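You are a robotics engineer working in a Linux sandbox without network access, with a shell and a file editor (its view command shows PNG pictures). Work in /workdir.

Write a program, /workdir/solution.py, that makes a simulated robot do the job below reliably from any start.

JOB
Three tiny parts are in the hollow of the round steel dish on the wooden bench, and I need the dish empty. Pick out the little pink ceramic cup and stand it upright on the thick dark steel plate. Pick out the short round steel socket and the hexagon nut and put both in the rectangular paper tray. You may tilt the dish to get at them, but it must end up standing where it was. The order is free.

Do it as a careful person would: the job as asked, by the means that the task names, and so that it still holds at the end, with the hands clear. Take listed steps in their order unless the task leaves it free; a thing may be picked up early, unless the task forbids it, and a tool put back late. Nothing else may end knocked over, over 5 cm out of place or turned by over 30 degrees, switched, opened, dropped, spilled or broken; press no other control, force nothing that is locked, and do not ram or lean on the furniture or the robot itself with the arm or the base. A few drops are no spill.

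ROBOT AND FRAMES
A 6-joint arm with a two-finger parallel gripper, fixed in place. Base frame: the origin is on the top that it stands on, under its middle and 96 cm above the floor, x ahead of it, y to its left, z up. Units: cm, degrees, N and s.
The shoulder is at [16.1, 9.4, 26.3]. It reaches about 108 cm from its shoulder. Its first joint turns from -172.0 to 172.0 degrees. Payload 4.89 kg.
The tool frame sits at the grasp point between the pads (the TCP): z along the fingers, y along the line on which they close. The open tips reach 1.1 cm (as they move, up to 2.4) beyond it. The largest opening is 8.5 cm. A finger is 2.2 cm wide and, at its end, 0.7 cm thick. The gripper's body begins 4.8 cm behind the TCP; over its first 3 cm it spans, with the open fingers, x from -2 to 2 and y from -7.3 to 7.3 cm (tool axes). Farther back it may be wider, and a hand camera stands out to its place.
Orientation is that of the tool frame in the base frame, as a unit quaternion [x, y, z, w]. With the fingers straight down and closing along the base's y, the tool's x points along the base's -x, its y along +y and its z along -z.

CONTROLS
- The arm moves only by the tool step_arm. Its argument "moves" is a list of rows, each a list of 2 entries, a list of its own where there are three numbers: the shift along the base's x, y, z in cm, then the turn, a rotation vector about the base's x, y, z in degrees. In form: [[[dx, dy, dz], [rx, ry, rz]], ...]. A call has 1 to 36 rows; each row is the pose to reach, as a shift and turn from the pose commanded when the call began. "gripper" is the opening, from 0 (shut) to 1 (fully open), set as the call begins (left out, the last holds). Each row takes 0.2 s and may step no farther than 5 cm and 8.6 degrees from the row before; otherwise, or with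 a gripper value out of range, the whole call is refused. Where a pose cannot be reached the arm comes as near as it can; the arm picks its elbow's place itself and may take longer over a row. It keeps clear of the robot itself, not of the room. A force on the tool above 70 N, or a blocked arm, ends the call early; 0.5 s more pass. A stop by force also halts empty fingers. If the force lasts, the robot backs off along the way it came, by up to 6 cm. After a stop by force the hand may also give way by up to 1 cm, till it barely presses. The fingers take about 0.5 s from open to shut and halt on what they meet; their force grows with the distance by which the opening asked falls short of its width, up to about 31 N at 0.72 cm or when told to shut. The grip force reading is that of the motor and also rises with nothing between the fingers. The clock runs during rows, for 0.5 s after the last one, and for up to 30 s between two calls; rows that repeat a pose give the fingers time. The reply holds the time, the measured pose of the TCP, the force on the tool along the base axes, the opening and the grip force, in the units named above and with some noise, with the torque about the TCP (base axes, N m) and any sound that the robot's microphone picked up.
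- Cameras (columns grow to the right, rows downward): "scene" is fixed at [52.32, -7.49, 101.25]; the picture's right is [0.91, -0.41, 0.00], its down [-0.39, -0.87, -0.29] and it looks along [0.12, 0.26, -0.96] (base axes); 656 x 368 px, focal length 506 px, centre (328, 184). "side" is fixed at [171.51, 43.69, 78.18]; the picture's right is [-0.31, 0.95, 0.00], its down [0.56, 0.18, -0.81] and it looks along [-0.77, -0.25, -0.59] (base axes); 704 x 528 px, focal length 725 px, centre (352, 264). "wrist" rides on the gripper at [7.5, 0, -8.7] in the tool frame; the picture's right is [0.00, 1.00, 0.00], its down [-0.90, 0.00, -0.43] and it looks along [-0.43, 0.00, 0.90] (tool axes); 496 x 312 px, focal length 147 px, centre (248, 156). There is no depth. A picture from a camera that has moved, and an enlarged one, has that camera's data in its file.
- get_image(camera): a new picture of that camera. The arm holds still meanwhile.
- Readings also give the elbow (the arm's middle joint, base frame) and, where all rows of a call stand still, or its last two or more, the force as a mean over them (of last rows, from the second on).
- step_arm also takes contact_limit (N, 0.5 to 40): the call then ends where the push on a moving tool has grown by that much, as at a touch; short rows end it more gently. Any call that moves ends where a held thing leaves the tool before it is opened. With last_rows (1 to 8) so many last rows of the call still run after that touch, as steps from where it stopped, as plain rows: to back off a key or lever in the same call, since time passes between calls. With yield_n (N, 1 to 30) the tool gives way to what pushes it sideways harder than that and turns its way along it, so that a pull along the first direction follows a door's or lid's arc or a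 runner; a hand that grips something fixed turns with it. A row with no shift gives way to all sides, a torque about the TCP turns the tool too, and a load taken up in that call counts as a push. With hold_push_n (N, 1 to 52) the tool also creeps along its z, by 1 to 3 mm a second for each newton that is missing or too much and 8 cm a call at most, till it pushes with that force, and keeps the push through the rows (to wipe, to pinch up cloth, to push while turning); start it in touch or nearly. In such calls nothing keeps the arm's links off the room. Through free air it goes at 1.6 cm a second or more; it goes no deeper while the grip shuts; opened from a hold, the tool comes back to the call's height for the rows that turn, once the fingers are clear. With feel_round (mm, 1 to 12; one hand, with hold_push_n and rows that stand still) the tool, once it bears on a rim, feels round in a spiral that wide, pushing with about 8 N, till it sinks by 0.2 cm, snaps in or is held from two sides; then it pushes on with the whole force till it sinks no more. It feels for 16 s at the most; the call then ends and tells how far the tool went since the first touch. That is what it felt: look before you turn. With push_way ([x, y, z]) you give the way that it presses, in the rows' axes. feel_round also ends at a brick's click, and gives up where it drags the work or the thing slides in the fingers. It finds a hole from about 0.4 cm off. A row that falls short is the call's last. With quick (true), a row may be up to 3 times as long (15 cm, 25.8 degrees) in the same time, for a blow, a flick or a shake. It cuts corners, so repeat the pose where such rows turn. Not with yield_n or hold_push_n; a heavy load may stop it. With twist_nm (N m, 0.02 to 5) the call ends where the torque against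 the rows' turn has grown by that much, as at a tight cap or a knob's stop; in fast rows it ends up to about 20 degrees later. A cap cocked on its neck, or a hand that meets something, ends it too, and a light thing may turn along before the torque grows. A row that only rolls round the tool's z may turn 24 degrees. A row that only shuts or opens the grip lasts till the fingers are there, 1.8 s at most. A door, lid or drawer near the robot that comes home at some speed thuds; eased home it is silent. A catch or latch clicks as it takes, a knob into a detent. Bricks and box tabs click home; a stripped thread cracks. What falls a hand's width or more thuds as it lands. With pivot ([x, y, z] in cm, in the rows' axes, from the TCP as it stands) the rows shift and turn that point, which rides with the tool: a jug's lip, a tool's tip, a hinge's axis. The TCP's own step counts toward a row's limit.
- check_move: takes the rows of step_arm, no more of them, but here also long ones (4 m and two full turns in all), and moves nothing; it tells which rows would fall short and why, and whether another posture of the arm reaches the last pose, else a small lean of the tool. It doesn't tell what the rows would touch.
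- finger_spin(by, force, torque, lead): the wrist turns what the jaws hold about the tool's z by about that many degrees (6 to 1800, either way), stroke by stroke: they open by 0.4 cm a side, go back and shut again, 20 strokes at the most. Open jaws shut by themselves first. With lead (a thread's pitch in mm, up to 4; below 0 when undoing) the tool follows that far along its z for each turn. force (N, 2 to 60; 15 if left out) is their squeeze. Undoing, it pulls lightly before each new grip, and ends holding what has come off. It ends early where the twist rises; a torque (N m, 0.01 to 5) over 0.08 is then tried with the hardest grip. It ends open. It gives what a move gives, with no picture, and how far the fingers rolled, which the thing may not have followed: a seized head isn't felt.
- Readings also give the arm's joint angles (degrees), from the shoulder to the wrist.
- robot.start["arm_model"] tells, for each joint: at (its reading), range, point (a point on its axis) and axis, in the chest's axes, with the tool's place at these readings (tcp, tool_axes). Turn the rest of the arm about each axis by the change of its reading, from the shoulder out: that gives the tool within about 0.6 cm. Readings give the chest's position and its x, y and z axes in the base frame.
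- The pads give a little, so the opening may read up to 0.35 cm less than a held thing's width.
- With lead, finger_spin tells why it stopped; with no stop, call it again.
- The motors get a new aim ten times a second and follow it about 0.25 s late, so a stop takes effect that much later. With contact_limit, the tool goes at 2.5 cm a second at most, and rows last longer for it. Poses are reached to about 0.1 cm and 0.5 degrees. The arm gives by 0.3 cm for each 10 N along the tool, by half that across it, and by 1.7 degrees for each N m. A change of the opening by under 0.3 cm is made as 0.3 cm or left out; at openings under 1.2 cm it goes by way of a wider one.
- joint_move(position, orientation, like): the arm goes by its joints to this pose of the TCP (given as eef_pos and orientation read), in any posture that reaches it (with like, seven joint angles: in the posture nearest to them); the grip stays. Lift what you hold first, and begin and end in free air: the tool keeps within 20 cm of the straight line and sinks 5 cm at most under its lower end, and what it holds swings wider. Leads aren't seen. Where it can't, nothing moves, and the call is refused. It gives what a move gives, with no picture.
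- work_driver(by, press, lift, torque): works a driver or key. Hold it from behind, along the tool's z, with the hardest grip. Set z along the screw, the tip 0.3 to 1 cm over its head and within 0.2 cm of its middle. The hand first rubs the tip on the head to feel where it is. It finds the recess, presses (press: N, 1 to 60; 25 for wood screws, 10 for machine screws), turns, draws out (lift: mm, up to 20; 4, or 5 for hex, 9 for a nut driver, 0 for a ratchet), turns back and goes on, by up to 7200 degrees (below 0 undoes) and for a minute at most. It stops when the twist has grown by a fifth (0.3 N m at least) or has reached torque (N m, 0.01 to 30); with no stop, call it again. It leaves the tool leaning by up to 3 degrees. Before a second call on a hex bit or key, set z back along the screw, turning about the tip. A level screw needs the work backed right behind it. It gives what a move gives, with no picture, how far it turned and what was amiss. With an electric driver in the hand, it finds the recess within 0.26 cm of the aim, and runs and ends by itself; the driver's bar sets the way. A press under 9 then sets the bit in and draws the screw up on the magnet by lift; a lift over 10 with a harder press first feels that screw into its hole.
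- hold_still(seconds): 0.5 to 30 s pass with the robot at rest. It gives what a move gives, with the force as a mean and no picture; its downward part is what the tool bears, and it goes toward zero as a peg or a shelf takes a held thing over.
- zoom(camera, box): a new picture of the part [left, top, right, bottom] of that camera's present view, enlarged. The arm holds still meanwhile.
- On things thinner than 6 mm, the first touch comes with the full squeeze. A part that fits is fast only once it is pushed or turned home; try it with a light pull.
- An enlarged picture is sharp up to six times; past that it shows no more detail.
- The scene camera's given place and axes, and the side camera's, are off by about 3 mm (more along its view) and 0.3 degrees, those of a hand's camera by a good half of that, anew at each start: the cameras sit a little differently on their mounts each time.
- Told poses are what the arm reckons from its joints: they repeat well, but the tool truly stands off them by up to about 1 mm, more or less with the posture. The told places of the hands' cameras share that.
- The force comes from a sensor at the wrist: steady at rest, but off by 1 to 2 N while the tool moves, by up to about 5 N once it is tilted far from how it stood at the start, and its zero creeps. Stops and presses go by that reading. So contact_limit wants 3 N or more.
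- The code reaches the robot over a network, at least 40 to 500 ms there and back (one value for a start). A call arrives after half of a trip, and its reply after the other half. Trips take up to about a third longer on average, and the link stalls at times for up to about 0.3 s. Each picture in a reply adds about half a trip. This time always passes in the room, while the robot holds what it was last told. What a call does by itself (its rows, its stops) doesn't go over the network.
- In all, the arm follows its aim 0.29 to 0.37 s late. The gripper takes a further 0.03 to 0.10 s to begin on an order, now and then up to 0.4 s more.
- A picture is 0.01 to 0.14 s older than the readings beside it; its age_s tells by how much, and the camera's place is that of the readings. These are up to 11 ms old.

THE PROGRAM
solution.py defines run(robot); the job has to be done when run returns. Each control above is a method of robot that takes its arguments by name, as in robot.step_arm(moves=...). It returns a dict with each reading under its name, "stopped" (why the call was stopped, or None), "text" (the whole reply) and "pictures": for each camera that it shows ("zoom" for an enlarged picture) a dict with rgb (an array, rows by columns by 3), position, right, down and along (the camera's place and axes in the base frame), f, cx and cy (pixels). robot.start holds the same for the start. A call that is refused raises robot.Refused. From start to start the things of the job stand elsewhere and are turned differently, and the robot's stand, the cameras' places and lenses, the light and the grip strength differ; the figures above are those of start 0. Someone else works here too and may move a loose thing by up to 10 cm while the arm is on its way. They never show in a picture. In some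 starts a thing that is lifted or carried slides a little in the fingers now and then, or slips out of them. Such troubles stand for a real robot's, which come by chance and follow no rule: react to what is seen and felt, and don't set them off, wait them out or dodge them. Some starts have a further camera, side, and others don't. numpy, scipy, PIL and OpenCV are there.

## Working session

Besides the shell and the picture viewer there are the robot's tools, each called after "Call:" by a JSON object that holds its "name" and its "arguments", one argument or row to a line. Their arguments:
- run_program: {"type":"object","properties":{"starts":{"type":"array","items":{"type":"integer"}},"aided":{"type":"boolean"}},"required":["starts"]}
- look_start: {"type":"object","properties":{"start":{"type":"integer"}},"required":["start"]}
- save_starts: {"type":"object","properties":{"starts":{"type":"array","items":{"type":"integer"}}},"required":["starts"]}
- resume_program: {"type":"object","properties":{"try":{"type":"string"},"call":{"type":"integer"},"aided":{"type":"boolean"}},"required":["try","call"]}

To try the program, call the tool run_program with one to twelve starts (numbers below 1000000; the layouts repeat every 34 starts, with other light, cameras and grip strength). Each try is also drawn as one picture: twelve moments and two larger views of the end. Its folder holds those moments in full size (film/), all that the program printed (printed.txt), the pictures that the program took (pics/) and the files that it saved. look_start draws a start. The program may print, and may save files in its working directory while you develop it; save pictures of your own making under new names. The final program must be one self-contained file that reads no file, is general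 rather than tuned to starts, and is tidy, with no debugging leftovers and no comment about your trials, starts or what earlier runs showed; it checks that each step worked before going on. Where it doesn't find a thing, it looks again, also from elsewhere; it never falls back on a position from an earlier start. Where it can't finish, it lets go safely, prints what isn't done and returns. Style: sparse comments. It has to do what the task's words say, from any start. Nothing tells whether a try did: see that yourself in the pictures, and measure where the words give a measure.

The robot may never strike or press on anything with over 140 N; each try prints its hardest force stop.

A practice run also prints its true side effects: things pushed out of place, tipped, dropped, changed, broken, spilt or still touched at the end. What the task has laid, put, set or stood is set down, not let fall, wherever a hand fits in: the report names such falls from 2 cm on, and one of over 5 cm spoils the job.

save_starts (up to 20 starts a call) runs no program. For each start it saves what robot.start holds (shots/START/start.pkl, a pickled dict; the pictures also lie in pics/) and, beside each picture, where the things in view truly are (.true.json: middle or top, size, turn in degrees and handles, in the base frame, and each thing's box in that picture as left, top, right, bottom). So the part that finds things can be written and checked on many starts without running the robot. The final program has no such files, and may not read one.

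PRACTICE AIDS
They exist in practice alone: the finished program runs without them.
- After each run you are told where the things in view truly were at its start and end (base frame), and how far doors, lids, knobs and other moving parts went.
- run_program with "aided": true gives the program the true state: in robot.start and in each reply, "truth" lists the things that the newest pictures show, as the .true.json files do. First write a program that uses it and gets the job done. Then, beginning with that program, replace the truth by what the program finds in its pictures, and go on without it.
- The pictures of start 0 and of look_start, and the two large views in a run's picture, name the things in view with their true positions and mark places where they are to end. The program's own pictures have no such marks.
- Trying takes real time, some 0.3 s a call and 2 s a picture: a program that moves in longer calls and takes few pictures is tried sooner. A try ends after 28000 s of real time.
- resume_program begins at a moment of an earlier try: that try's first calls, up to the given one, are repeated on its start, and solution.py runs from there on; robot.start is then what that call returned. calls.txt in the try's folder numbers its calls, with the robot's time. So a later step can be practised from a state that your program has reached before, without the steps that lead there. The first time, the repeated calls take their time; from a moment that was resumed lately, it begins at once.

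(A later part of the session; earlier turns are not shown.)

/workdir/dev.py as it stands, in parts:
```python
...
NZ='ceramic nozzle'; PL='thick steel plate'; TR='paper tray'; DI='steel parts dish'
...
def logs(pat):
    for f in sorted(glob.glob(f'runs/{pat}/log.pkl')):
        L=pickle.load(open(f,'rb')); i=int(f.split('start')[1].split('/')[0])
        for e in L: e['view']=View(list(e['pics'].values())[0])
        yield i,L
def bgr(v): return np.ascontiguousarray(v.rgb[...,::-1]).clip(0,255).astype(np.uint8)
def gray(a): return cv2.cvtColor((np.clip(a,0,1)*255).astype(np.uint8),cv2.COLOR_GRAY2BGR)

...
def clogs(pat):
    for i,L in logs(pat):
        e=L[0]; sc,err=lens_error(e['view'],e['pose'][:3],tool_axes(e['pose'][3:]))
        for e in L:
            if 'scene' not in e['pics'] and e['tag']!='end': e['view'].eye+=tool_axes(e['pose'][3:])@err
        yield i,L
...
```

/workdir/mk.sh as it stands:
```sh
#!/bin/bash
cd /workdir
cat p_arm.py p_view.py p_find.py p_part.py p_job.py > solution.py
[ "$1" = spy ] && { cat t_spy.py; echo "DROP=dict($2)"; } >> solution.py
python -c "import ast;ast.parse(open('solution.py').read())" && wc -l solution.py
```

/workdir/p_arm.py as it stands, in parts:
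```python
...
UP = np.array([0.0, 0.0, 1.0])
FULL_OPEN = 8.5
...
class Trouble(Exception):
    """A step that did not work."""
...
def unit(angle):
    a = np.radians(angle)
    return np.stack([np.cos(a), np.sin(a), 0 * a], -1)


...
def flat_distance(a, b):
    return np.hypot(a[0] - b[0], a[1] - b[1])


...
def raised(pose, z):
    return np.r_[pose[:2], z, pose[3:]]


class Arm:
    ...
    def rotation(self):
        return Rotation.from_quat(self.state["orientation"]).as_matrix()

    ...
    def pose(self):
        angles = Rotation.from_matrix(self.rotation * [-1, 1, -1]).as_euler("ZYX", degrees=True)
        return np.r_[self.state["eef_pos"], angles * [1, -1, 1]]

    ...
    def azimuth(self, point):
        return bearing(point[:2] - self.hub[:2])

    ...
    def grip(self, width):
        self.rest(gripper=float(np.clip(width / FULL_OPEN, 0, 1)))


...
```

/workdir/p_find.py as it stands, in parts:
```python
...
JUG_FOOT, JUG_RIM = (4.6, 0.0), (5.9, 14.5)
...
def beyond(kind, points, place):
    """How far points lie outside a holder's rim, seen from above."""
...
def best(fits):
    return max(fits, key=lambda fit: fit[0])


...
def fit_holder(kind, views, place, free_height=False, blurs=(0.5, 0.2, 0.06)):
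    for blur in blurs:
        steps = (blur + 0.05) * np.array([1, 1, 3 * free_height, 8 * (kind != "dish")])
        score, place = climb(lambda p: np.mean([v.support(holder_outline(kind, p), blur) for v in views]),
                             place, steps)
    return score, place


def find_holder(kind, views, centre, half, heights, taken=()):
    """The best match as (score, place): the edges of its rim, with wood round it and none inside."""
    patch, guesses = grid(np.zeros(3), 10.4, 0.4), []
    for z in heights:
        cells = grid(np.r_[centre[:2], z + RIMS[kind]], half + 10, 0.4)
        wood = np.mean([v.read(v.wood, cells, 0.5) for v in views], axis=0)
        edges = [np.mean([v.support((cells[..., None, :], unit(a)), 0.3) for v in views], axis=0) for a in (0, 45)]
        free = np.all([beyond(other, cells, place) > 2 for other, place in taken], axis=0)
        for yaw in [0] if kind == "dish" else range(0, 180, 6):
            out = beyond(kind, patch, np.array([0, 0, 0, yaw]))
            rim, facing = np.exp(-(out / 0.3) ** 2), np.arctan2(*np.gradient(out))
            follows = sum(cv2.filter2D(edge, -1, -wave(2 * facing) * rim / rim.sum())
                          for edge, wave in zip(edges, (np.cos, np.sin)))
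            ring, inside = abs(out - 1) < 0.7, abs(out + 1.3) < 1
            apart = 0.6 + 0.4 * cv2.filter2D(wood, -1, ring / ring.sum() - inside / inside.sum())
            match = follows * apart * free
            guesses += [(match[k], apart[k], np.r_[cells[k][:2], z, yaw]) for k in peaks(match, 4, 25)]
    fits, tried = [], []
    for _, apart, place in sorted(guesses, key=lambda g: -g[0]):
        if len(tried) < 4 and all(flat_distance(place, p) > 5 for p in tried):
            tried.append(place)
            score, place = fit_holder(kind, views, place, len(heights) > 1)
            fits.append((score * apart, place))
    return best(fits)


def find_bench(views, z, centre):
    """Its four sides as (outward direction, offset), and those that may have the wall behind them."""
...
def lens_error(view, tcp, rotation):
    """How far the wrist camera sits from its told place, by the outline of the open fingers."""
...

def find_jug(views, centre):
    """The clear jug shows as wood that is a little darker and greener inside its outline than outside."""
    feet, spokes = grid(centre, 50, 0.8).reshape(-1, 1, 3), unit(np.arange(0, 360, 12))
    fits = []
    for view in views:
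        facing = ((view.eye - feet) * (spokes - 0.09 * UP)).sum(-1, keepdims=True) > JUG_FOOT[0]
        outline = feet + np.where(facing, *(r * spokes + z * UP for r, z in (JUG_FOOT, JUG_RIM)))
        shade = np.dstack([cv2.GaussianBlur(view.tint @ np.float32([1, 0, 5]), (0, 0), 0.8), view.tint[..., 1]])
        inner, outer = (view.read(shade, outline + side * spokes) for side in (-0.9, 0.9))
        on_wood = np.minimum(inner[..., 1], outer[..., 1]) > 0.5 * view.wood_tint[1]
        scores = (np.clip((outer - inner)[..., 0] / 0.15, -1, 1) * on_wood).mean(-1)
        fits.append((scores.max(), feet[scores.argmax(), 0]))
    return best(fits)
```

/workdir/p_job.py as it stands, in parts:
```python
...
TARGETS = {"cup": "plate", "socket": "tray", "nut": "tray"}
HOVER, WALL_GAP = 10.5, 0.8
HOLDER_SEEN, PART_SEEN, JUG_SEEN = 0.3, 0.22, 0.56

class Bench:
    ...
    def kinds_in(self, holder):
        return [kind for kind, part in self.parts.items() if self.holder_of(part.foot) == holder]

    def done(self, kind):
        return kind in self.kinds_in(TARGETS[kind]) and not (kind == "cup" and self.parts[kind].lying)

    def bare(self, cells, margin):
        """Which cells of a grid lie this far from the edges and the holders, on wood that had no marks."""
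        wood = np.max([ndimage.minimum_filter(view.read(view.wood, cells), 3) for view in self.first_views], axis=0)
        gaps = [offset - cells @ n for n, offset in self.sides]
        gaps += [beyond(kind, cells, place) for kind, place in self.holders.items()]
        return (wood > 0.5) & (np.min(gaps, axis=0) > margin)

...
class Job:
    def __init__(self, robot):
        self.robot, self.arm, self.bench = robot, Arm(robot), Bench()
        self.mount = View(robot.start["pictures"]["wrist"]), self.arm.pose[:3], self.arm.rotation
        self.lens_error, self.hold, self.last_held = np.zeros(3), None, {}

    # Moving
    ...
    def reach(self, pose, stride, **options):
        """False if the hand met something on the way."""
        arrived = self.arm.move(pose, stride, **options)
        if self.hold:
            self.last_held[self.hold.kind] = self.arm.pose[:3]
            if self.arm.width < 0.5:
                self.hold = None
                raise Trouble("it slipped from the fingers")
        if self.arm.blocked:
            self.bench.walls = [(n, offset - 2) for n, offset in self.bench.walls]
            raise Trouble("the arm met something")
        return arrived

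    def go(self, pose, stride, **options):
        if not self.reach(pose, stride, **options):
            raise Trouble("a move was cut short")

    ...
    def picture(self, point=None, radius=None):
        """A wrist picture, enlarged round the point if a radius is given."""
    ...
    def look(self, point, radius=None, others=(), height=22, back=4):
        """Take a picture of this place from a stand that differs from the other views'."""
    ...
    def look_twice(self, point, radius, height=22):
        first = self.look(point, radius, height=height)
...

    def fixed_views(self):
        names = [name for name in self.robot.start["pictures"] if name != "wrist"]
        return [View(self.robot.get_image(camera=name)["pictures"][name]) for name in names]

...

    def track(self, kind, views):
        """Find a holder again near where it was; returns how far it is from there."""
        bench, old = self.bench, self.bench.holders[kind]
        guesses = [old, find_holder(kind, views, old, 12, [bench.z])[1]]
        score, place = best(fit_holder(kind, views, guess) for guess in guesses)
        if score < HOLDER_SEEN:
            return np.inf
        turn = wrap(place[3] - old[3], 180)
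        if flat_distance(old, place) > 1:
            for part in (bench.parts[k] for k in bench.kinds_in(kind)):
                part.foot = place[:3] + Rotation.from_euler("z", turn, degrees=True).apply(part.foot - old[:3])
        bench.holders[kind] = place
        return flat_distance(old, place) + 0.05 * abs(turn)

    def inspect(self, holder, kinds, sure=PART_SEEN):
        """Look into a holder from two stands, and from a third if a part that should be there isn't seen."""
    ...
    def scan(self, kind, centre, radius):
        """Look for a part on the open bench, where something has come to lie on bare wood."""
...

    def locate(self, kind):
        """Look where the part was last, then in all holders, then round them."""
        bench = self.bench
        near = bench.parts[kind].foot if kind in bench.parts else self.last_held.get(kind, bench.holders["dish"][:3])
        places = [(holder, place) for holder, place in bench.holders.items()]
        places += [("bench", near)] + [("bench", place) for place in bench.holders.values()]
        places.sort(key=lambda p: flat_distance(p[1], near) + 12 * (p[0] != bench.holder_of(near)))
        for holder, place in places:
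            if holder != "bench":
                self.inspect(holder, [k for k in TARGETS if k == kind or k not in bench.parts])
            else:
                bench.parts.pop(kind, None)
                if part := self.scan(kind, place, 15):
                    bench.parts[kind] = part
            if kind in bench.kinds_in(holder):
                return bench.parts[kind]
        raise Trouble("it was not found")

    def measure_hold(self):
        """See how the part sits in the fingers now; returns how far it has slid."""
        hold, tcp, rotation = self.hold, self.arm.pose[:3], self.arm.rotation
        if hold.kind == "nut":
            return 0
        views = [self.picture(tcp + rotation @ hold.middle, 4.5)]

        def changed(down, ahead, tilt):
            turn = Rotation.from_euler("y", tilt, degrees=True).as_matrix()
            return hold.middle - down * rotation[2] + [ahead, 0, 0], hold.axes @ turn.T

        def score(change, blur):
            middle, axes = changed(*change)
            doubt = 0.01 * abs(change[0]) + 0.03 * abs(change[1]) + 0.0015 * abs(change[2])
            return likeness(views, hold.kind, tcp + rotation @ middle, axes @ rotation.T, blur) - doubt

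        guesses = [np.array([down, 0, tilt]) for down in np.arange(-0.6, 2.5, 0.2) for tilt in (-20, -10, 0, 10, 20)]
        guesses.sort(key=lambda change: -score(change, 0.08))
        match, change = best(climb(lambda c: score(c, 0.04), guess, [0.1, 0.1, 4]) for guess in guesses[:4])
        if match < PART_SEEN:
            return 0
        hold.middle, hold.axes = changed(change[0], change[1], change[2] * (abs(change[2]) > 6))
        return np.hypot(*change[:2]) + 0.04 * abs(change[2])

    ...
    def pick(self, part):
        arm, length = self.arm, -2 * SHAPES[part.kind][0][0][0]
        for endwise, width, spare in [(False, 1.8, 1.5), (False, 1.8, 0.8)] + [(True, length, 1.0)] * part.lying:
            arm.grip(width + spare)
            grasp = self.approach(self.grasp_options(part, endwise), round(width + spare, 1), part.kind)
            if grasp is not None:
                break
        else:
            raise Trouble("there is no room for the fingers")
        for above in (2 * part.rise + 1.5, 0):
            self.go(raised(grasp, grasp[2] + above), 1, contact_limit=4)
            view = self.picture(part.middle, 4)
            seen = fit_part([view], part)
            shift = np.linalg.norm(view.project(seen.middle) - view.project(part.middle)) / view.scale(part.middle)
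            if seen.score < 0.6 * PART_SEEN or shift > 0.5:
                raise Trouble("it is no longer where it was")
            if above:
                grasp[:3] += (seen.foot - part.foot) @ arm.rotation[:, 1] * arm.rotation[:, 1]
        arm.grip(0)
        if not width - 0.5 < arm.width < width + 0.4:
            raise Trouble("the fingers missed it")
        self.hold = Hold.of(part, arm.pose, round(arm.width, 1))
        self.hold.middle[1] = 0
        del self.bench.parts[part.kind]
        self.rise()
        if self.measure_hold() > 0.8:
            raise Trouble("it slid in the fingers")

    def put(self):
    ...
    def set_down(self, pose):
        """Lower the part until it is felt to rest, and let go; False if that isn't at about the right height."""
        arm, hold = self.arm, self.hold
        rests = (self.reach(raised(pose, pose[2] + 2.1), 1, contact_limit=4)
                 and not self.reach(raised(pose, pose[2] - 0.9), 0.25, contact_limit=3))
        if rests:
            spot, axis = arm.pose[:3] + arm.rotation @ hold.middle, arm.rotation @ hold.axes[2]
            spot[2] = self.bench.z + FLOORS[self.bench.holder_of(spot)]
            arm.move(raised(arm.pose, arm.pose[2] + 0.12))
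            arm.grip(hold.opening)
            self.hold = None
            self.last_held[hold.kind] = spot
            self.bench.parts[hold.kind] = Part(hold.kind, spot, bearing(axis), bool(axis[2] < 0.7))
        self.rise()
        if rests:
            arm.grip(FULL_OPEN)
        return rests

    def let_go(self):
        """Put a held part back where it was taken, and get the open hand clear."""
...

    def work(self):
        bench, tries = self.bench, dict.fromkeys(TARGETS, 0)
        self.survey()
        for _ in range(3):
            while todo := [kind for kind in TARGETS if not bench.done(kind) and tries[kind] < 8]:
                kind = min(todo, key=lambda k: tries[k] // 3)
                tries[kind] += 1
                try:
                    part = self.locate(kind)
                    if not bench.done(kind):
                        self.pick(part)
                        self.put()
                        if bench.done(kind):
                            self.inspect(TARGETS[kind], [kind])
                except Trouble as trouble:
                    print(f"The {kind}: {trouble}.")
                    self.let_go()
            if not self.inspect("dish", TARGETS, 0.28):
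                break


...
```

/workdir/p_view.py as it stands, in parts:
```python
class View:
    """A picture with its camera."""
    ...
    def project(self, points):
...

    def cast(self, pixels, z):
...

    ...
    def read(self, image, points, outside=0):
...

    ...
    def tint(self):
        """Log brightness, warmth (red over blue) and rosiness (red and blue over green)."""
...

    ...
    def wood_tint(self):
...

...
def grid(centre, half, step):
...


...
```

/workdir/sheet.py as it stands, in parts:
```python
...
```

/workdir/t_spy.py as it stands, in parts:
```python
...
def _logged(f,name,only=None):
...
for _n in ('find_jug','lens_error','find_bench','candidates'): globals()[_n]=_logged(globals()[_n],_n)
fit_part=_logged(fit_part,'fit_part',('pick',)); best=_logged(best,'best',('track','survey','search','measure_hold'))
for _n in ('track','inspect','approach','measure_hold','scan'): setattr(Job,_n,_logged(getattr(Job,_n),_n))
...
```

```bash
cd /workdir && for s in 36 34; do echo == $s; grep -A62 "DROP" runs/012_start$s/trace.txt | grep -v "look\|> approach\|> best\|> track" | cut -c1-250 | head -32; done; echo; grep -A90 "DROP" runs/012_start48/trace.txt | grep -v "look\|> best\|> track" | cut -c1-200 | head -60
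```

```text
== 36
DROP ceramic nozzle 7 11
SLIDE ceramic nozzle put/approach [-0.11 -0.12  0.79] [6.17 1.76 6.74] at [98.4, 14.1, -5.6] tilt 0 w 0.0
31 46.1 put/approach [102.7, 12.92, 2.57] [ 8. 16. -0.] [0.1, 0.5, -0.1] 0.0 dropped  [6.17 1.76 6.74] 0
32 47.5 let_go/grip [102.7, 12.9, 2.66] [ 8. 16. -0.] [0.3, 0.6, -0.3] 2.89    
33 49.0 let_go/grip [102.69, 12.9, 2.65] [ 8. 16. -0.] [0.4, 0.6, -0.1] 8.51    
   > candidates ['cup'] ['cup(0.00 [101.61  14.06  -6.68] y0 U)', 'cup(0.00 [102.58  11.45  -6.68] y0 U)', 'cup(0.01 [100.98  12.74  -6.68] y136 L)', 'cup(0.00 [103.71  12.    -6.68] y81 L)'] 1.7s
   > inspect ['plate'] {} 4.2s
   > candidates ['cup'] ['cup(0.55 [98.21 14.28 -7.88] y0 U)', 'cup(0.55 [98.21 14.28 -7.88] y0 U)', 'cup(0.14 [98.24 14.16 -7.88] y2 L)', 'cup(0.07 [99.66 14.54 -7.88] y71 L)'] 0.9s
   > candidates ['cup'] ['cup(0.48 [98.25 14.32 -7.88] y0 U)', 'cup(0.01 [96.32 12.84 -7.88] y0 U)', 'cup(0.10 [98.28 14.04 -7.88] y-3 L)', 'cup(0.05 [97.37 14.02 -7.88] y21 L)'] 0.5s
   > scan ['cup'] cup(0.48 [98.25 14.32 -7.88] y0 U) 1.4s
   > scan ['cup'] cup(0.48 [98.25 14.32 -7.88] y0 U) 3.9s
52 69.5 pick/grip [98.74, 10.28, 7.85] [ 9. 10. -0.] [0.4, 0.4, 0.1] 3.33    
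54 74.1 pick/approach [98.07, 14.32, 2.64] [ 0. 16. -0.] [0.7, 0.5, 0.2] 3.33    
55 75.6 pick [98.06, 14.33, 1.24] [-0. 16.  0.] [0.7, 0.6, 0.3] 3.33    
56 pic 15 pick
   > fit_part  cup(0.43 [98.21 14.33 -7.88] y0 U) 0.0s
57 79.2 pick [98.1, 14.35, -4.82] [-0. 16.  0.] [0.5, 0.1, 0.0] 3.33    
58 pic 16 pick
   > fit_part  cup(0.08 [98.01 14.36 -7.88] y0 U) 0.1s
59 80.8 let_go/grip [98.11, 14.36, -4.81] [-0. 16.  0.] [0.4, 0.4, 0.4] 4.11    
60 83.1 let_go/rise [98.15, 14.35, 2.57] [-0. 16.  0.] [0.6, 0.4, -0.7] 4.11    
61 84.6 let_go/grip [98.15, 14.35, 2.55] [-0. 16.  0.] [0.0, 0.3, -0.1] 8.51    
   > candidates ['cup'] ['cup(0.51 [98.28 14.28 -7.88] y0 U)', 'cup(0.05 [97.39 14.76 -7.88] y0 U)', 'cup(0.16 [98.4  14.14 -7.88] y-9 L)', 'cup(0.04 [99.79 14.95 -7.88] y72 L)'] 0.9s
   > candidates ['cup'] ['cup(0.45 [98.24 14.32 -7.88] y0 U)', 'cup(0.04 [97.37 14.71 -7.88] y0 U)', 'cup(0.10 [98.28 14.05 -7.88] y-4 L)', 'cup(0.07 [99.13 14.82 -7.88] y20 L)'] 0.5s
   > scan ['cup'] cup(0.45 [98.24 14.32 -7.88] y0 U) 1.6s
   > scan ['cup'] cup(0.45 [98.24 14.32 -7.88] y0 U) 3.6s
74 97.5 pick/grip [97.55, 18.26, 7.83] [ 9. 10. -0.] [0.4, 0.1, 0.1] 3.33    
76 102.5 pick/approach [98.06, 14.3, 2.65] [-0. 16.  0.] [0.8, 0.9, 0.4] 3.33    
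== 34
DROP ceramic nozzle 5 10
SLIDE ceramic nozzle put/approach [-0.01  0.02  0.65] [10.47  1.78  6.94] at [86.0, 22.2, -5.7] tilt 90 w 0.0
31 48.1 put/approach [95.6, 22.06, 2.59] [10.  8. -0.] [-0.4, -0.3, 1.2] 0.0 dropped  [10.47  1.78  6.94] 90
32 49.6 let_go/grip [95.6, 22.06, 2.59] [10.  8. -0.] [-0.4, -0.1, 1.0] 2.88    
33 51.2 let_go/grip [95.6, 22.06, 2.59] [10.  8. -0.] [-0.2, -0.1, 0.9] 8.51    
   > candidates ['cup'] ['cup(0.00 [100.15  12.38  -6.73] y0 U)', 'cup(0.00 [98.35 13.28 -6.73] y0 U)', 'cup(0.00 [96.53 22.35 -6.73] y1 L)', 'cup(0.00 [96.92 25.82 -6.73] y229 L)'] 1.5s
   > inspect ['plate'] {} 3.1s
   > candidates ['cup'] ['cup(0.00 [117.9   12.82  -7.93] y0 U)', 'cup(0.00 [115.2   10.15  -7.93] y0 U)', 'cup(0.00 [107.39  36.86  -7.93] y226 L)', 'cup(0.00 [118.21   8.92  -7.93] y-2 L)'] 0.7s
   > scan ['cup'] None 1.7s
   > candidates ['cup'] ['cup(0.00 [120.3   37.19  -7.93] y0 U)', 'cup(0.00 [114.51   0.61  -7.93] y0 U)', 'cup(0.02 [91.41 22.16 -7.93] y15 L)', 'cup(0.00 [89.5  25.48 -7.93] y158 L)'] 0.6s
   > scan ['cup'] None 2.3s
   > candidates ['nut'] ['nut(0.36 [80.96 16.99 -6.53] y32 U)', 'nut(0.14 [86.59 20.02 -6.53] y40 U)', 'nut(0.21 [84.54 21.75 -6.53] y60 L)', 'nut(0.23 [86.85 22.88 -6.53] y62 L)'] 0.8s
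   > candidates ['socket'] ['socket(0.42 [85.88 19.86 -6.53] y30 U)', 'socket(0.14 [80.91 17.07 -6.53] y42 U)', 'socket(0.17 [84.88 23.25 -6.53] y65 L)', 'socket(0.15 [85.61 19.98 -6.53] y81 L)'] 0.9s
   > candidates ['cup'] ['cup(0.07 [84.52 22.57 -6.53] y0 U)', 'cup(0.05 [85.54 21.97 -6.53] y0 U)', 'cup(0.53 [85.86 22.1  -6.53] y160 L)', 'cup(0.36 [85.92 22.14 -6.53] y-24 L)'] 1.3s
   > inspect ['dish'] {'cup': 'cup(0.53 [85.86 22.1  -6.53] y160 L)', 'socket': 'socket(0.42 [85.88 19.86 -6.53] y30 U)', 'nut': 'nut(0.36 [80.96 16.99 -6.53] y32 U)'} 4.0s
58 81.0 pick/grip [85.25, 24.58, 6.33] [14.  0.  0.] [-0.2, 0.4, 0.3] 3.32    
59 84.0 pick/grip [85.25, 24.58, 6.33] [14.  0.  0.] [-0.4, 0.1, 0.5] 2.6    
60 86.6 pick/grip [85.25, 24.58, 6.33] [14.  0.  0.] [-0.5, 0.6, 0.3] 5.61    
62 90.0 pick/approach [85.44, 20.95, 2.58] [69. 22. -0.] [-0.1, 0.2, 1.3] 5.61    
63 92.3 pick [85.44, 20.93, -0.4] [70. 22. -0.] [-0.2, 0.4, 1.3] 5.61    
64 pic 17 pick
   > fit_part  cup(0.17 [85.87 21.98 -6.53] y159 L) 0.1s
65 95.0 pick [85.47, 20.84, -3.64] [70. 22.  0.] [-0.1, 0.0, 1.1] 5.61    
66 pic 18 pick
   > fit_part  cup(0.11 [85.82 22.   -6.53] y169 L) 0.1s
67 96.8 let_go/grip [85.45, 20.84, -3.63] [70. 22.  0.] [-1.1, 0.0, 1.4] 6.4    
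68 99.0 let_go/rise [85.39, 20.85, 2.53] [70. 22.  0.] [-0.6, -0.2, 0.7] 6.4    
69 100.4 let_go/grip [85.39, 20.85, 2.52] [70. 22.  0.] [-0.1, -0.2, 0.6] 8.51    

DROP ceramic nozzle 4 15
SLIDE ceramic nozzle put/approach [0.04 0.02 0.26] [ 7.92 -6.87  8.19] at [21.2, -30.7, 2.3] tilt 90 w 0.0
31 42.5 put/approach [27.93, -38.69, 10.53] [-91.   0.   0.] [0.0, 0.3, 0.0] 0.0 dropped  [ 7.92 -6.87  8.19] 90
32 43.9 let_go/grip [27.93, -38.69, 10.53] [-91.   0.   0.] [-0.4, -0.1, -0.1] 2.89    
33 45.4 let_go/grip [27.93, -38.69, 10.52] [-91.   0.   0.] [0.1, 0.0, 0.0] 8.52    
   > approach  [33.14, -39.76, 20.35, -60.44, 0.0, 0.0] 0.1s
   > approach  [26.18, -43.71, 20.35, -60.44, 0.0, 0.0] 0.1s
   > candidates ['cup'] ['cup(0.00 [ 30.64 -41.06   0.05] y0 U)', 'cup(0.00 [ 2.570e+01 -5.071e+01  5.000e-02] y0 U)', 'cup(0.01 [ 26.72 -31.     0.05] y249 L)', 'cup(0.00 [ 2.467e+01 -5.322e+01  5.00
   > scan ['cup'] None 1.4s
   > approach  [29.02, -55.25, 20.35, -63.54, 0.0, 0.0] 0.1s
   > approach  [36.18, -51.69, 20.35, -63.54, 0.0, 0.0] 0.1s
   > candidates ['cup'] ['cup(0.00 [ 2.864e+01 -7.284e+01  5.000e-02] y0 U)', 'cup(0.00 [ 3.134e+01 -7.284e+01  5.000e-02] y0 U)', 'cup(0.00 [ 32.16 -38.26   0.05] y46 L)', 'cup(0.00 [ 2.583e+01 -5.05
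   > scan ['cup'] None 1.2s
   > approach  [25.04, -30.79, 20.35, -64.6, 0.0, 0.0] 0.1s
   > approach  [17.82, -34.23, 20.35, -64.6, 0.0, 0.0] 0.1s
   > candidates ['cup'] ['cup(0.00 [ 30.06 -41.22   0.05] y0 U)', 'cup(0.00 [ 36.72 -40.86   0.05] y0 U)', 'cup(0.19 [ 26.54 -32.39   0.05] y68 L)', 'cup(0.22 [ 26.32 -32.86   0.05] y62 L)'] 1.0s
   > approach  [24.76, -37.94, 14.35, -58.26, 0.0, 0.0] 0.1s
   > approach  [31.56, -33.73, 14.35, -58.26, 0.0, 0.0] 0.1s
   > candidates ['cup'] ['cup(0.00 [ 22.32 -36.86   0.05] y0 U)', 'cup(0.00 [ 23.82 -36.86   0.05] y0 U)', 'cup(0.01 [ 25.79 -34.55   0.05] y71 L)', 'cup(0.01 [ 24.58 -35.53   0.05] y65 L)'] 0.5s
   > scan ['cup'] None 1.3s
   > scan ['cup'] None 3.3s
   > approach  [36.18, -51.69, 14.35, -63.54, 0.0, 0.0] 0.2s
   > approach  [29.17, -55.37, 14.35, -63.46, 0.0, 0.0] 0.1s
   > candidates ['cup'] ['cup(0.00 [ 31.81 -47.4    1.25] y0 U)', 'cup(0.00 [ 32.1  -50.15   1.25] y0 U)', 'cup(0.00 [ 31.74 -51.02   1.25] y239 L)', 'cup(0.00 [ 32.13 -48.97   1.25] y280 L)'] 1.5s
   > inspect ['plate'] {} 2.8s
   > approach  [17.82, -34.23, 14.35, -64.6, 0.0, 0.0] 0.1s
   > approach  [24.96, -30.82, 14.35, -64.74, 0.0, 0.0] 0.1s
   > candidates ['cup'] ['cup(0.08 [ 19.9  -30.02   1.45] y0 U)', 'cup(0.06 [ 22.39 -31.24   1.45] y0 U)', 'cup(0.54 [ 21.14 -30.63   1.45] y156 L)', 'cup(0.35 [ 21.22 -30.61   1.45] y332 L)'] 1.3s
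   > candidates ['nut'] ['nut(0.40 [ 16.97 -27.4    1.45] y2 U)', 'nut(0.18 [ 19.66 -31.81   1.45] y37 U)', 'nut(0.31 [ 22.25 -29.94   1.45] y66 L)', 'nut(0.28 [ 19.81 -31.21   1.45] y58 L)'] 0.7s
   > candidates ['socket'] ['socket(0.27 [ 19.91 -32.32   1.45] y1 U)', 'socket(0.14 [ 16.91 -27.36   1.45] y-13 U)', 'socket(0.19 [ 21.94 -32.92   1.45] y72 L)', 'socket(0.19 [ 19.74 -32.16   1.45] y
   > inspect ['dish'] {'cup': 'cup(0.54 [ 21.14 -30.63   1.45] y156 L)', 'nut': 'nut(0.40 [ 16.97 -27.4    1.45] y2 U)', 'socket': 'socket(0.27 [ 19.91 -32.32   1.45] y1 U)'} 3.8s
70 84.5 pick/grip [24.94, -30.77, 14.32] [-65.   0.   0.] [-0.6, 0.4, 0.2] 3.31    
   > approach ['cup'] None 0.2s
71 86.1 pick/grip [24.94, -30.77, 14.32] [-65.   0.   0.] [-0.9, 0.4, 0.1] 2.6    
   > approach ['cup'] None 0.2s
72 87.7 pick/grip [24.94, -30.77, 14.31] [-65.   0.   0.] [-0.8, 0.6, 0.3] 5.6    
74 90.5 pick/approach [21.2, -30.69, 10.57] [-115.   -0.   -0.] [-0.2, -0.3, -0.1] 5.6    
   > approach ['cup'] [21.14, -30.63, 4.11, 245.57, 0.0, 0.0] 0.0s
75 92.8 pick [21.09, -30.63, 7.45] [-115.    0.    0.] [-0.6, -0.1, 0.3] 5.6    
76 pic 21 pick
   > fit_part  cup(0.49 [ 21.27 -30.61   1.45] y155 L) 0.1s
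77 95.2 pick [21.22, -30.67, 4.06] [-114.   -0.    0.] [-0.7, -0.9, -0.1] 5.6    
78 pic 22 pick
   > fit_part  cup(0.48 [ 21.31 -30.52   1.45] y156 L) 0.1s
79 97.4 pick/grip [21.22, -30.65, 4.05] [-114.   -0.    0.] [-0.8, -0.6, 0.3] 4.68    
80 99.5 pick/rise [21.23, -30.62, 10.57] [-114.   -0.    0.] [0.4, -0.5, -0.3] 4.68   [-0.09  0.    1.77] 90
81 pic 23 pick/measure_hold
   > measure_hold  0.15 0.2s
   > approach  None 0.0s
MOVED measuring jug [15.6, -64.3, 7.3] -> [13.9, -65.7, 7.3] tilt 0 in put/approach tcp [13.94, -55.37, 10.5]
83 104.0 put/approach [13.94, -55.37, 10.5] [-172.    0.    0.] [-0.8, 0.6, 0.8] 4.68   [-0.04  0.02  1.8 ] 90
   > approach  [13.94, -55.35, 2.8, -171.85, 0.0, 0.0] 0.1s
MOVED measuring jug [13.9, -65.7, 7.3] -> [14.0, -66.7, 7.3] tilt 0 in put/set_down tcp [13.94, -55.37, 4.91]
84 107.1 put/set_down [13.94, -55.37, 4.91] [-172.    0.   -0.] [-0.5, -0.6, -0.1] 4.68   [-0.03  0.03  1.81] 90
85 110.4 put/set_down [13.93, -55.36, 2.73] [-172.    0.    0.] [-0.4, -1.2, 1.0] 4.68 stopped in row 13: the force on the tool changed by as much as was asked; the commanded po  [-0.03  0.03  1.83] 9
86 111.5 put/set_down [13.93, -55.37, 2.85] [-172.    0.    0.] [-0.4, -1.3, 0.0] 4.68   [-0.03  0.02  1.85] 90
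87 112.9 put/set_down/grip [13.93, -55.37, 2.84] [-172.    0.    0.] [-0.9, -1.1, 0.2] 5.84   [-0.25  0.09  1.94] 90
88 115.2 put/set_down/rise [13.93, -55.35, 10.56] [-172.    0.    0.] [-0.6, 0.2, -0.5] 5.84    
```

```bash
cd /workdir && cat > t11.py <<'E'
from dev import *
rows=[]
for pat,ks in (('012_start36',(15,16)),('012_start34',(17,18))):
  for i,L in logs(pat):
    for k in ks:
        e=L[k]; v=e['view']; 
        rows.append(np.vstack([bgr(v),gray(v.pink)]))
        p=v.project(np.array(e['truth'][NZ]['centre'])).astype(int); print(v.rgb[p[1],p[0]],v.tint[p[1],p[0]],v.wood_tint)
cv2.imwrite('tmp/a.png',np.vstack([np.hstack(rows[:2]),np.hstack(rows[2:])])[::1,::1])
E
python t11.py
```

```text
[72. 43. 44.] [4.186046  0.4030037 0.2514348] [4.916535   0.37098312 0.04082966]
[101.  93.  92.] [4.798227   0.07143688 0.03420353] [4.892596   0.37579536 0.04390049]
[114. 117. 123.] [ 4.8722939e+00 -6.8006516e-02  1.4820099e-03] [5.135118   0.2646737  0.01873064]
[47. 49. 47.] [ 4.1943517  -0.00846434 -0.02440929] [5.1957855  0.23995686 0.01840878]
```

View /workdir/tmp/a.png

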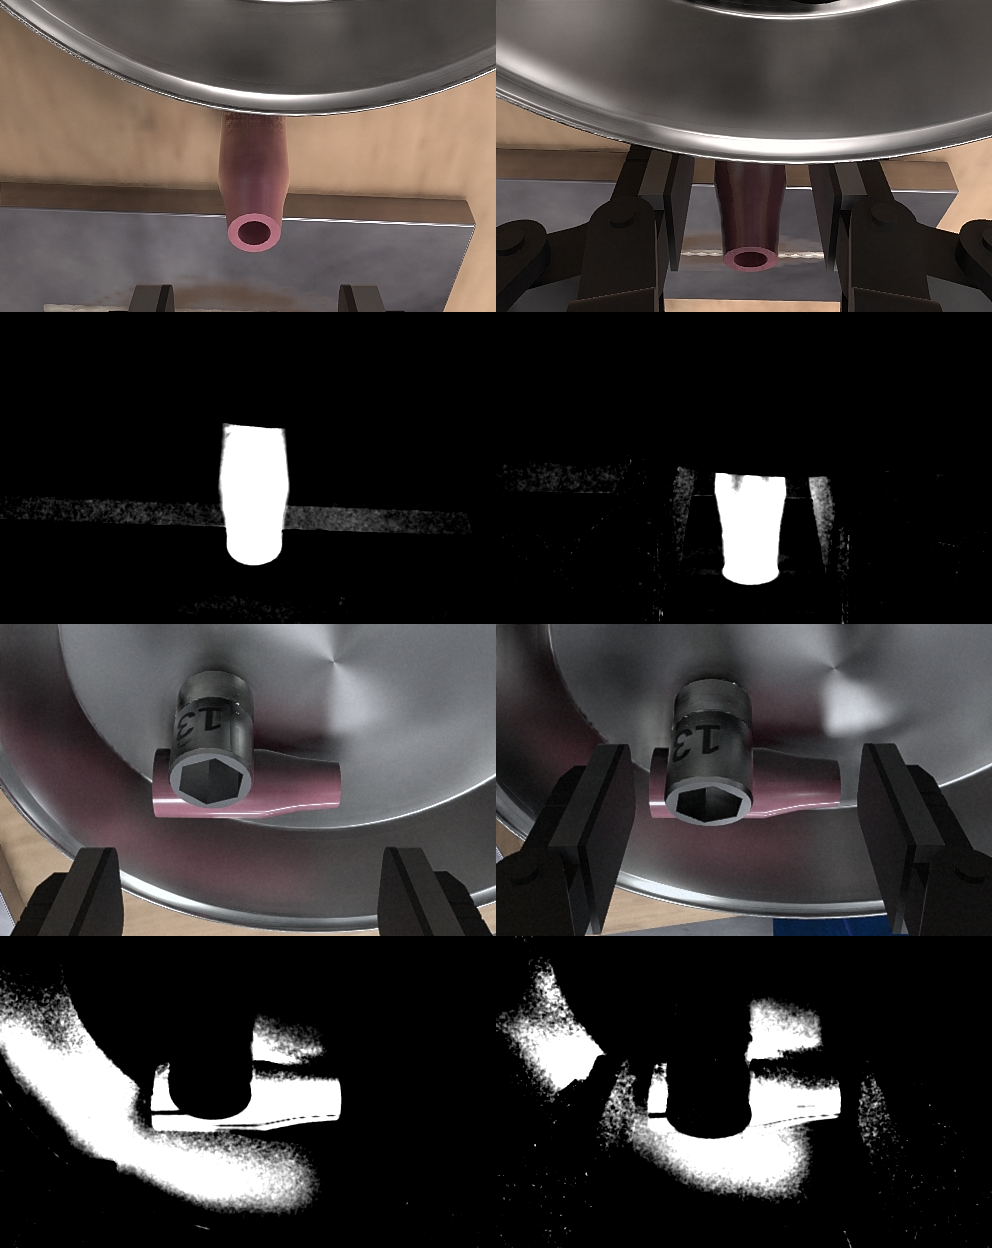

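```bash
cd /workdir && python - <<'E'
s=open('p_find.py').read()
a=s.index('def find_jug')
s=s[:a]+'''def find_jug(views, holders):
    """The clear jug shows as wood that is a little darker and greener inside its outline than outside."""
    feet, spokes = grid(holders["dish"][:3], 50, 0.8).reshape(-1, 3), unit(np.arange(0, 360, 12))
    feet = feet[np.all([beyond(kind, feet, place) > 4 for kind, place in holders.items()], axis=0), None]
    evidence, weight = 0, 0.5
    for view in views:
        facing = ((view.eye - feet) * (spokes - 0.09 * UP)).sum(-1, keepdims=True) > JUG_FOOT[0]
        outline = feet + np.where(facing, *(r * spokes + z * UP for r, z in (JUG_FOOT, JUG_RIM)))
        shade = np.dstack([cv2.GaussianBlur(view.tint @ np.float32([1, 0, 5]), (0, 0), 0.8), view.tint[..., 1]])
        inner, outer = (view.read(shade, outline + side * spokes) for side in (-0.9, 0.9))
        on_wood = np.minimum(inner[..., 1], outer[..., 1]) > 0.5 * view.wood_tint[1]
        evidence += (np.clip((outer - inner)[..., 0] / 0.15, -1, 1) * on_wood).mean(-1)
        weight += on_wood.mean(-1)
    return np.max(evidence / weight), feet[np.argmax(evidence / weight), 0]
'''
open('p_find.py','w').write(s)

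s=open('p_job.py').read()
a=s.index('    def fixed_views'); b=s.index('    def track')
s=s[:a]+'''    def scene(self):
        return View(self.robot.get_image(camera="scene")["pictures"]["scene"])

    def map_bench(self, views):
        bench = self.bench
        bench.first_views = views
        bench.sides, walls = find_bench(views, bench.z, bench.holders["dish"])
        bench.walls = [(n, offset) for n, offset in walls if offset - self.arm.hub @ n > 15]
        score, jug = find_jug(views, bench.holders)
        bench.jug = jug if score > JUG_SEEN else None

    def find_dish(self):
        """Find the dish, and by it the height of the bench; returns the wide views taken."""
        bench, views = self.bench, [View(self.robot.start["pictures"]["scene"])]
        centre = views[0].cast(views[0].centre, 0)
        for turn in (15, -15, 0, None):
            score, dish = best(find_holder("dish", [view], centre, 70, range(-20, 13, 4)) for view in views[-2:])
            if score > HOLDER_FOUND:
                bench.z, bench.holders["dish"] = dish[2], dish
                self.map_bench(views)
                if self.arm.pose[2] < bench.z + 20:
                    self.go(raised(self.arm.pose, bench.z + 21), 3.5)
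                self.arm.grip(FULL_OPEN)
                views.append(self.look(dish, height=33))
                self.calibrate(views[-1])
                close = self.look_twice(dish, 12, 28)
                score, dish = best(fit_holder("dish", close, dish + [0, 0, dz, 0], True) for dz in (-3, -1.5, 0, 1.5))
                if score > HOLDER_FOUND:
                    bench.z, bench.holders["dish"] = dish[2], dish
                    return views
            if turn is not None:
                out = self.arm.azimuth(centre) + turn
                self.go(np.r_[self.arm.hub + 55 * unit(out) + 30 * UP, out, 15, 0], 3.5)
                views += [self.scene(), self.picture()]
        raise Trouble("the dish was not found")

    def calibrate(self, view):
        score, error = lens_error(view, self.arm.pose[:3], self.arm.rotation)
        if score > 0.4:
            self.lens_error += error
            view.eye += self.arm.rotation @ error

    def find(self, kind, views):
        """Find a holder and confirm it from above; the views taken on the way are added to those given."""
        bench, dish = self.bench, self.bench.holders["dish"]
        for turn in (0, 180, 90, None):
            score, place = best(find_holder(kind, [view], dish, 70, [bench.z], bench.holders) for view in views)
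            if score > HOLDER_FOUND:
                views += [self.look(place, height=35, back=14), self.scene()]
                score, place = fit_holder(kind, views[-2:-1], place)
                if score > HOLDER_FOUND:
                    bench.holders[kind] = place
                    return self.map_bench(views)
            if turn is not None:
                views += [self.look(dish[:3] + 15 * unit(self.arm.azimuth(dish) + turn), height=38), self.scene()]
        raise Trouble(f"the {kind} was not found")

    def survey(self):
        views = self.find_dish()
        self.map_bench(views)
        for kind in ("tray", "plate"):
            self.find(kind, views)

'''+s[b:]
s=s.replace("HOLDER_SEEN, PART_SEEN, JUG_SEEN = 0.3, 0.22, 0.56","HOLDER_FOUND, HOLDER_SEEN, PART_SEEN, JUG_SEEN = 0.43, 0.3, 0.22, 0.45")
s=s.replace("""        self.lens_error, self.hold, self.last_held = np.zeros(3), None, {}
""","""        self.lens_error, self.hold = np.zeros(3), None
        self.last_held, self.missed_at, self.fallen = {}, {}, set()
""")
s=s.replace("""                self.hold = None
                raise Trouble("it slipped""","""                self.fallen.add(self.hold.kind)
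                self.hold = None
                raise Trouble("it slipped""")
s=s.replace("""        for above in (2 * part.rise + 1.5, 0):
            self.go(raised(grasp, grasp[2] + above), 1, contact_limit=4)
""","""        # A part that is found again just where it was missed is only hidden from the hand.
        hidden = part.kind in self.missed_at and flat_distance(self.missed_at.pop(part.kind), part.foot) < 0.4
        for above in (2 * part.rise + 1.5, 0):
            self.go(raised(grasp, grasp[2] + above), 1, contact_limit=4)
""")
s=s.replace("""            if seen.score < 0.6 * PART_SEEN or shift > 0.5:
                raise Trouble("it is no longer where it was")
            if above:
                grasp[:3] += (seen.foot - part.foot) @ arm.rotation[:, 1] * arm.rotation[:, 1]
""","""            if seen.score > 0.6 * PART_SEEN and shift < 0.5:
                grasp[:3] += (seen.foot - part.foot) @ arm.rotation[:, 1] * arm.rotation[:, 1]
            elif not hidden:
                self.missed_at[part.kind] = part.foot
                raise Trouble("it is not seen where it was")
""")
s=s.replace("""            self.last_held[hold.kind] = spot
""","""            self.last_held[hold.kind] = spot
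            self.fallen.discard(hold.kind)
""")
a=s.index('    def locate'); b=s.index('    def measure_hold')
s=s[:a]+'''    def locate(self, kind):
        """Look where the part was last, then in all holders, then on the bench farther out."""
        bench, known = self.bench, self.bench.parts.get(kind)
        near = known.foot if known else self.last_held.get(kind, bench.holders["dish"][:3])
        places = [(beyond(holder, near, place), holder, place) for holder, place in bench.holders.items()]
        places += [(0 if known else 8, "bench", near)]
        places += [(50, "bench", spot) for spot in near + 22 * unit(np.arange(0, 360, 60) + self.arm.azimuth(near))
                   if bench.edge_gap(spot) > -10 and 22 < flat_distance(spot, self.arm.hub) < 115]
        for _, holder, place in sorted(places, key=lambda p: p[0]):
            if holder != "bench":
                self.inspect(holder, [k for k in TARGETS if k == kind or k not in bench.parts])
            else:
                bench.parts.pop(kind, None)
                if part := self.scan(kind, place, 15):
                    bench.parts[kind] = part
            if kind in bench.kinds_in(holder):
                return bench.parts[kind]
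        raise Trouble("it was not found")

'''+s[b:]
s=s.replace("""    def bare(self""","""    def edge_gap(self, points):
        return np.min([offset - points @ n for n, offset in self.sides], axis=0)

    def bare(self""")
s=s.replace("""        gaps = [offset - cells @ n for n, offset in self.sides]
        gaps += [beyond(kind, cells, place) for kind, place in self.holders.items()]
""","""        gaps = [self.edge_gap(cells)] + [beyond(kind, cells, place) for kind, place in self.holders.items()]
""")
a=s.index('    def work')
s=s[:a]+'''    def is_due(self, kind, tries):
        """A part that fell into its place is taken up once more and set down, if the fingers fit."""
        return tries < 8 if not self.bench.done(kind) else kind in self.fallen and tries < 4

    def work(self):
        bench, tries = self.bench, dict.fromkeys(TARGETS, 0)
        self.survey()
        for _ in range(3):
            while due := [kind for kind in TARGETS if self.is_due(kind, tries[kind])]:
                kind = min(due, key=lambda k: tries[k] // 3)
                try:
                    part = self.locate(kind)
                    if self.is_due(kind, tries[kind]):
                        self.pick(part)
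                        self.put()
                        if bench.done(kind):
                            self.inspect(TARGETS[kind], [kind])
                except Trouble as trouble:
                    print(f"The {kind}: {trouble}.")
                    self.let_go()
                tries[kind] += 1
            if not self.inspect("dish", TARGETS, 0.28):
                break


def run(robot):
    job = Job(robot)
    try:
        job.work()
    except (Trouble, robot.Refused) as trouble:
        print(f"Stopped: {trouble}.")
    left = [kind for kind in TARGETS if not job.bench.done(kind)]
    print(f"Not in place: {', '.join(left)}." if left else "Done.")
'''
open('p_job.py','w').write(s)
s=open('p_find.py').read()
s=s.replace("heights, taken=()):","heights, taken=None):").replace("for other, place in taken]","for other, place in (taken or {}).items()]")
open('p_find.py','w').write(s)
s=open('t_spy.py').read()
s=s.replace("('track','survey','search','measure_hold'))","('track','find_dish','find','measure_hold')); fit_holder=_logged(fit_holder,'fit_holder',('find',))")
s=s.replace("if 'scene' not in","if 'scene' not in")
open('t_spy.py','w').write(s)
E
./mk.sh spy "socket=1"
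```

```text
1131 solution.py
```

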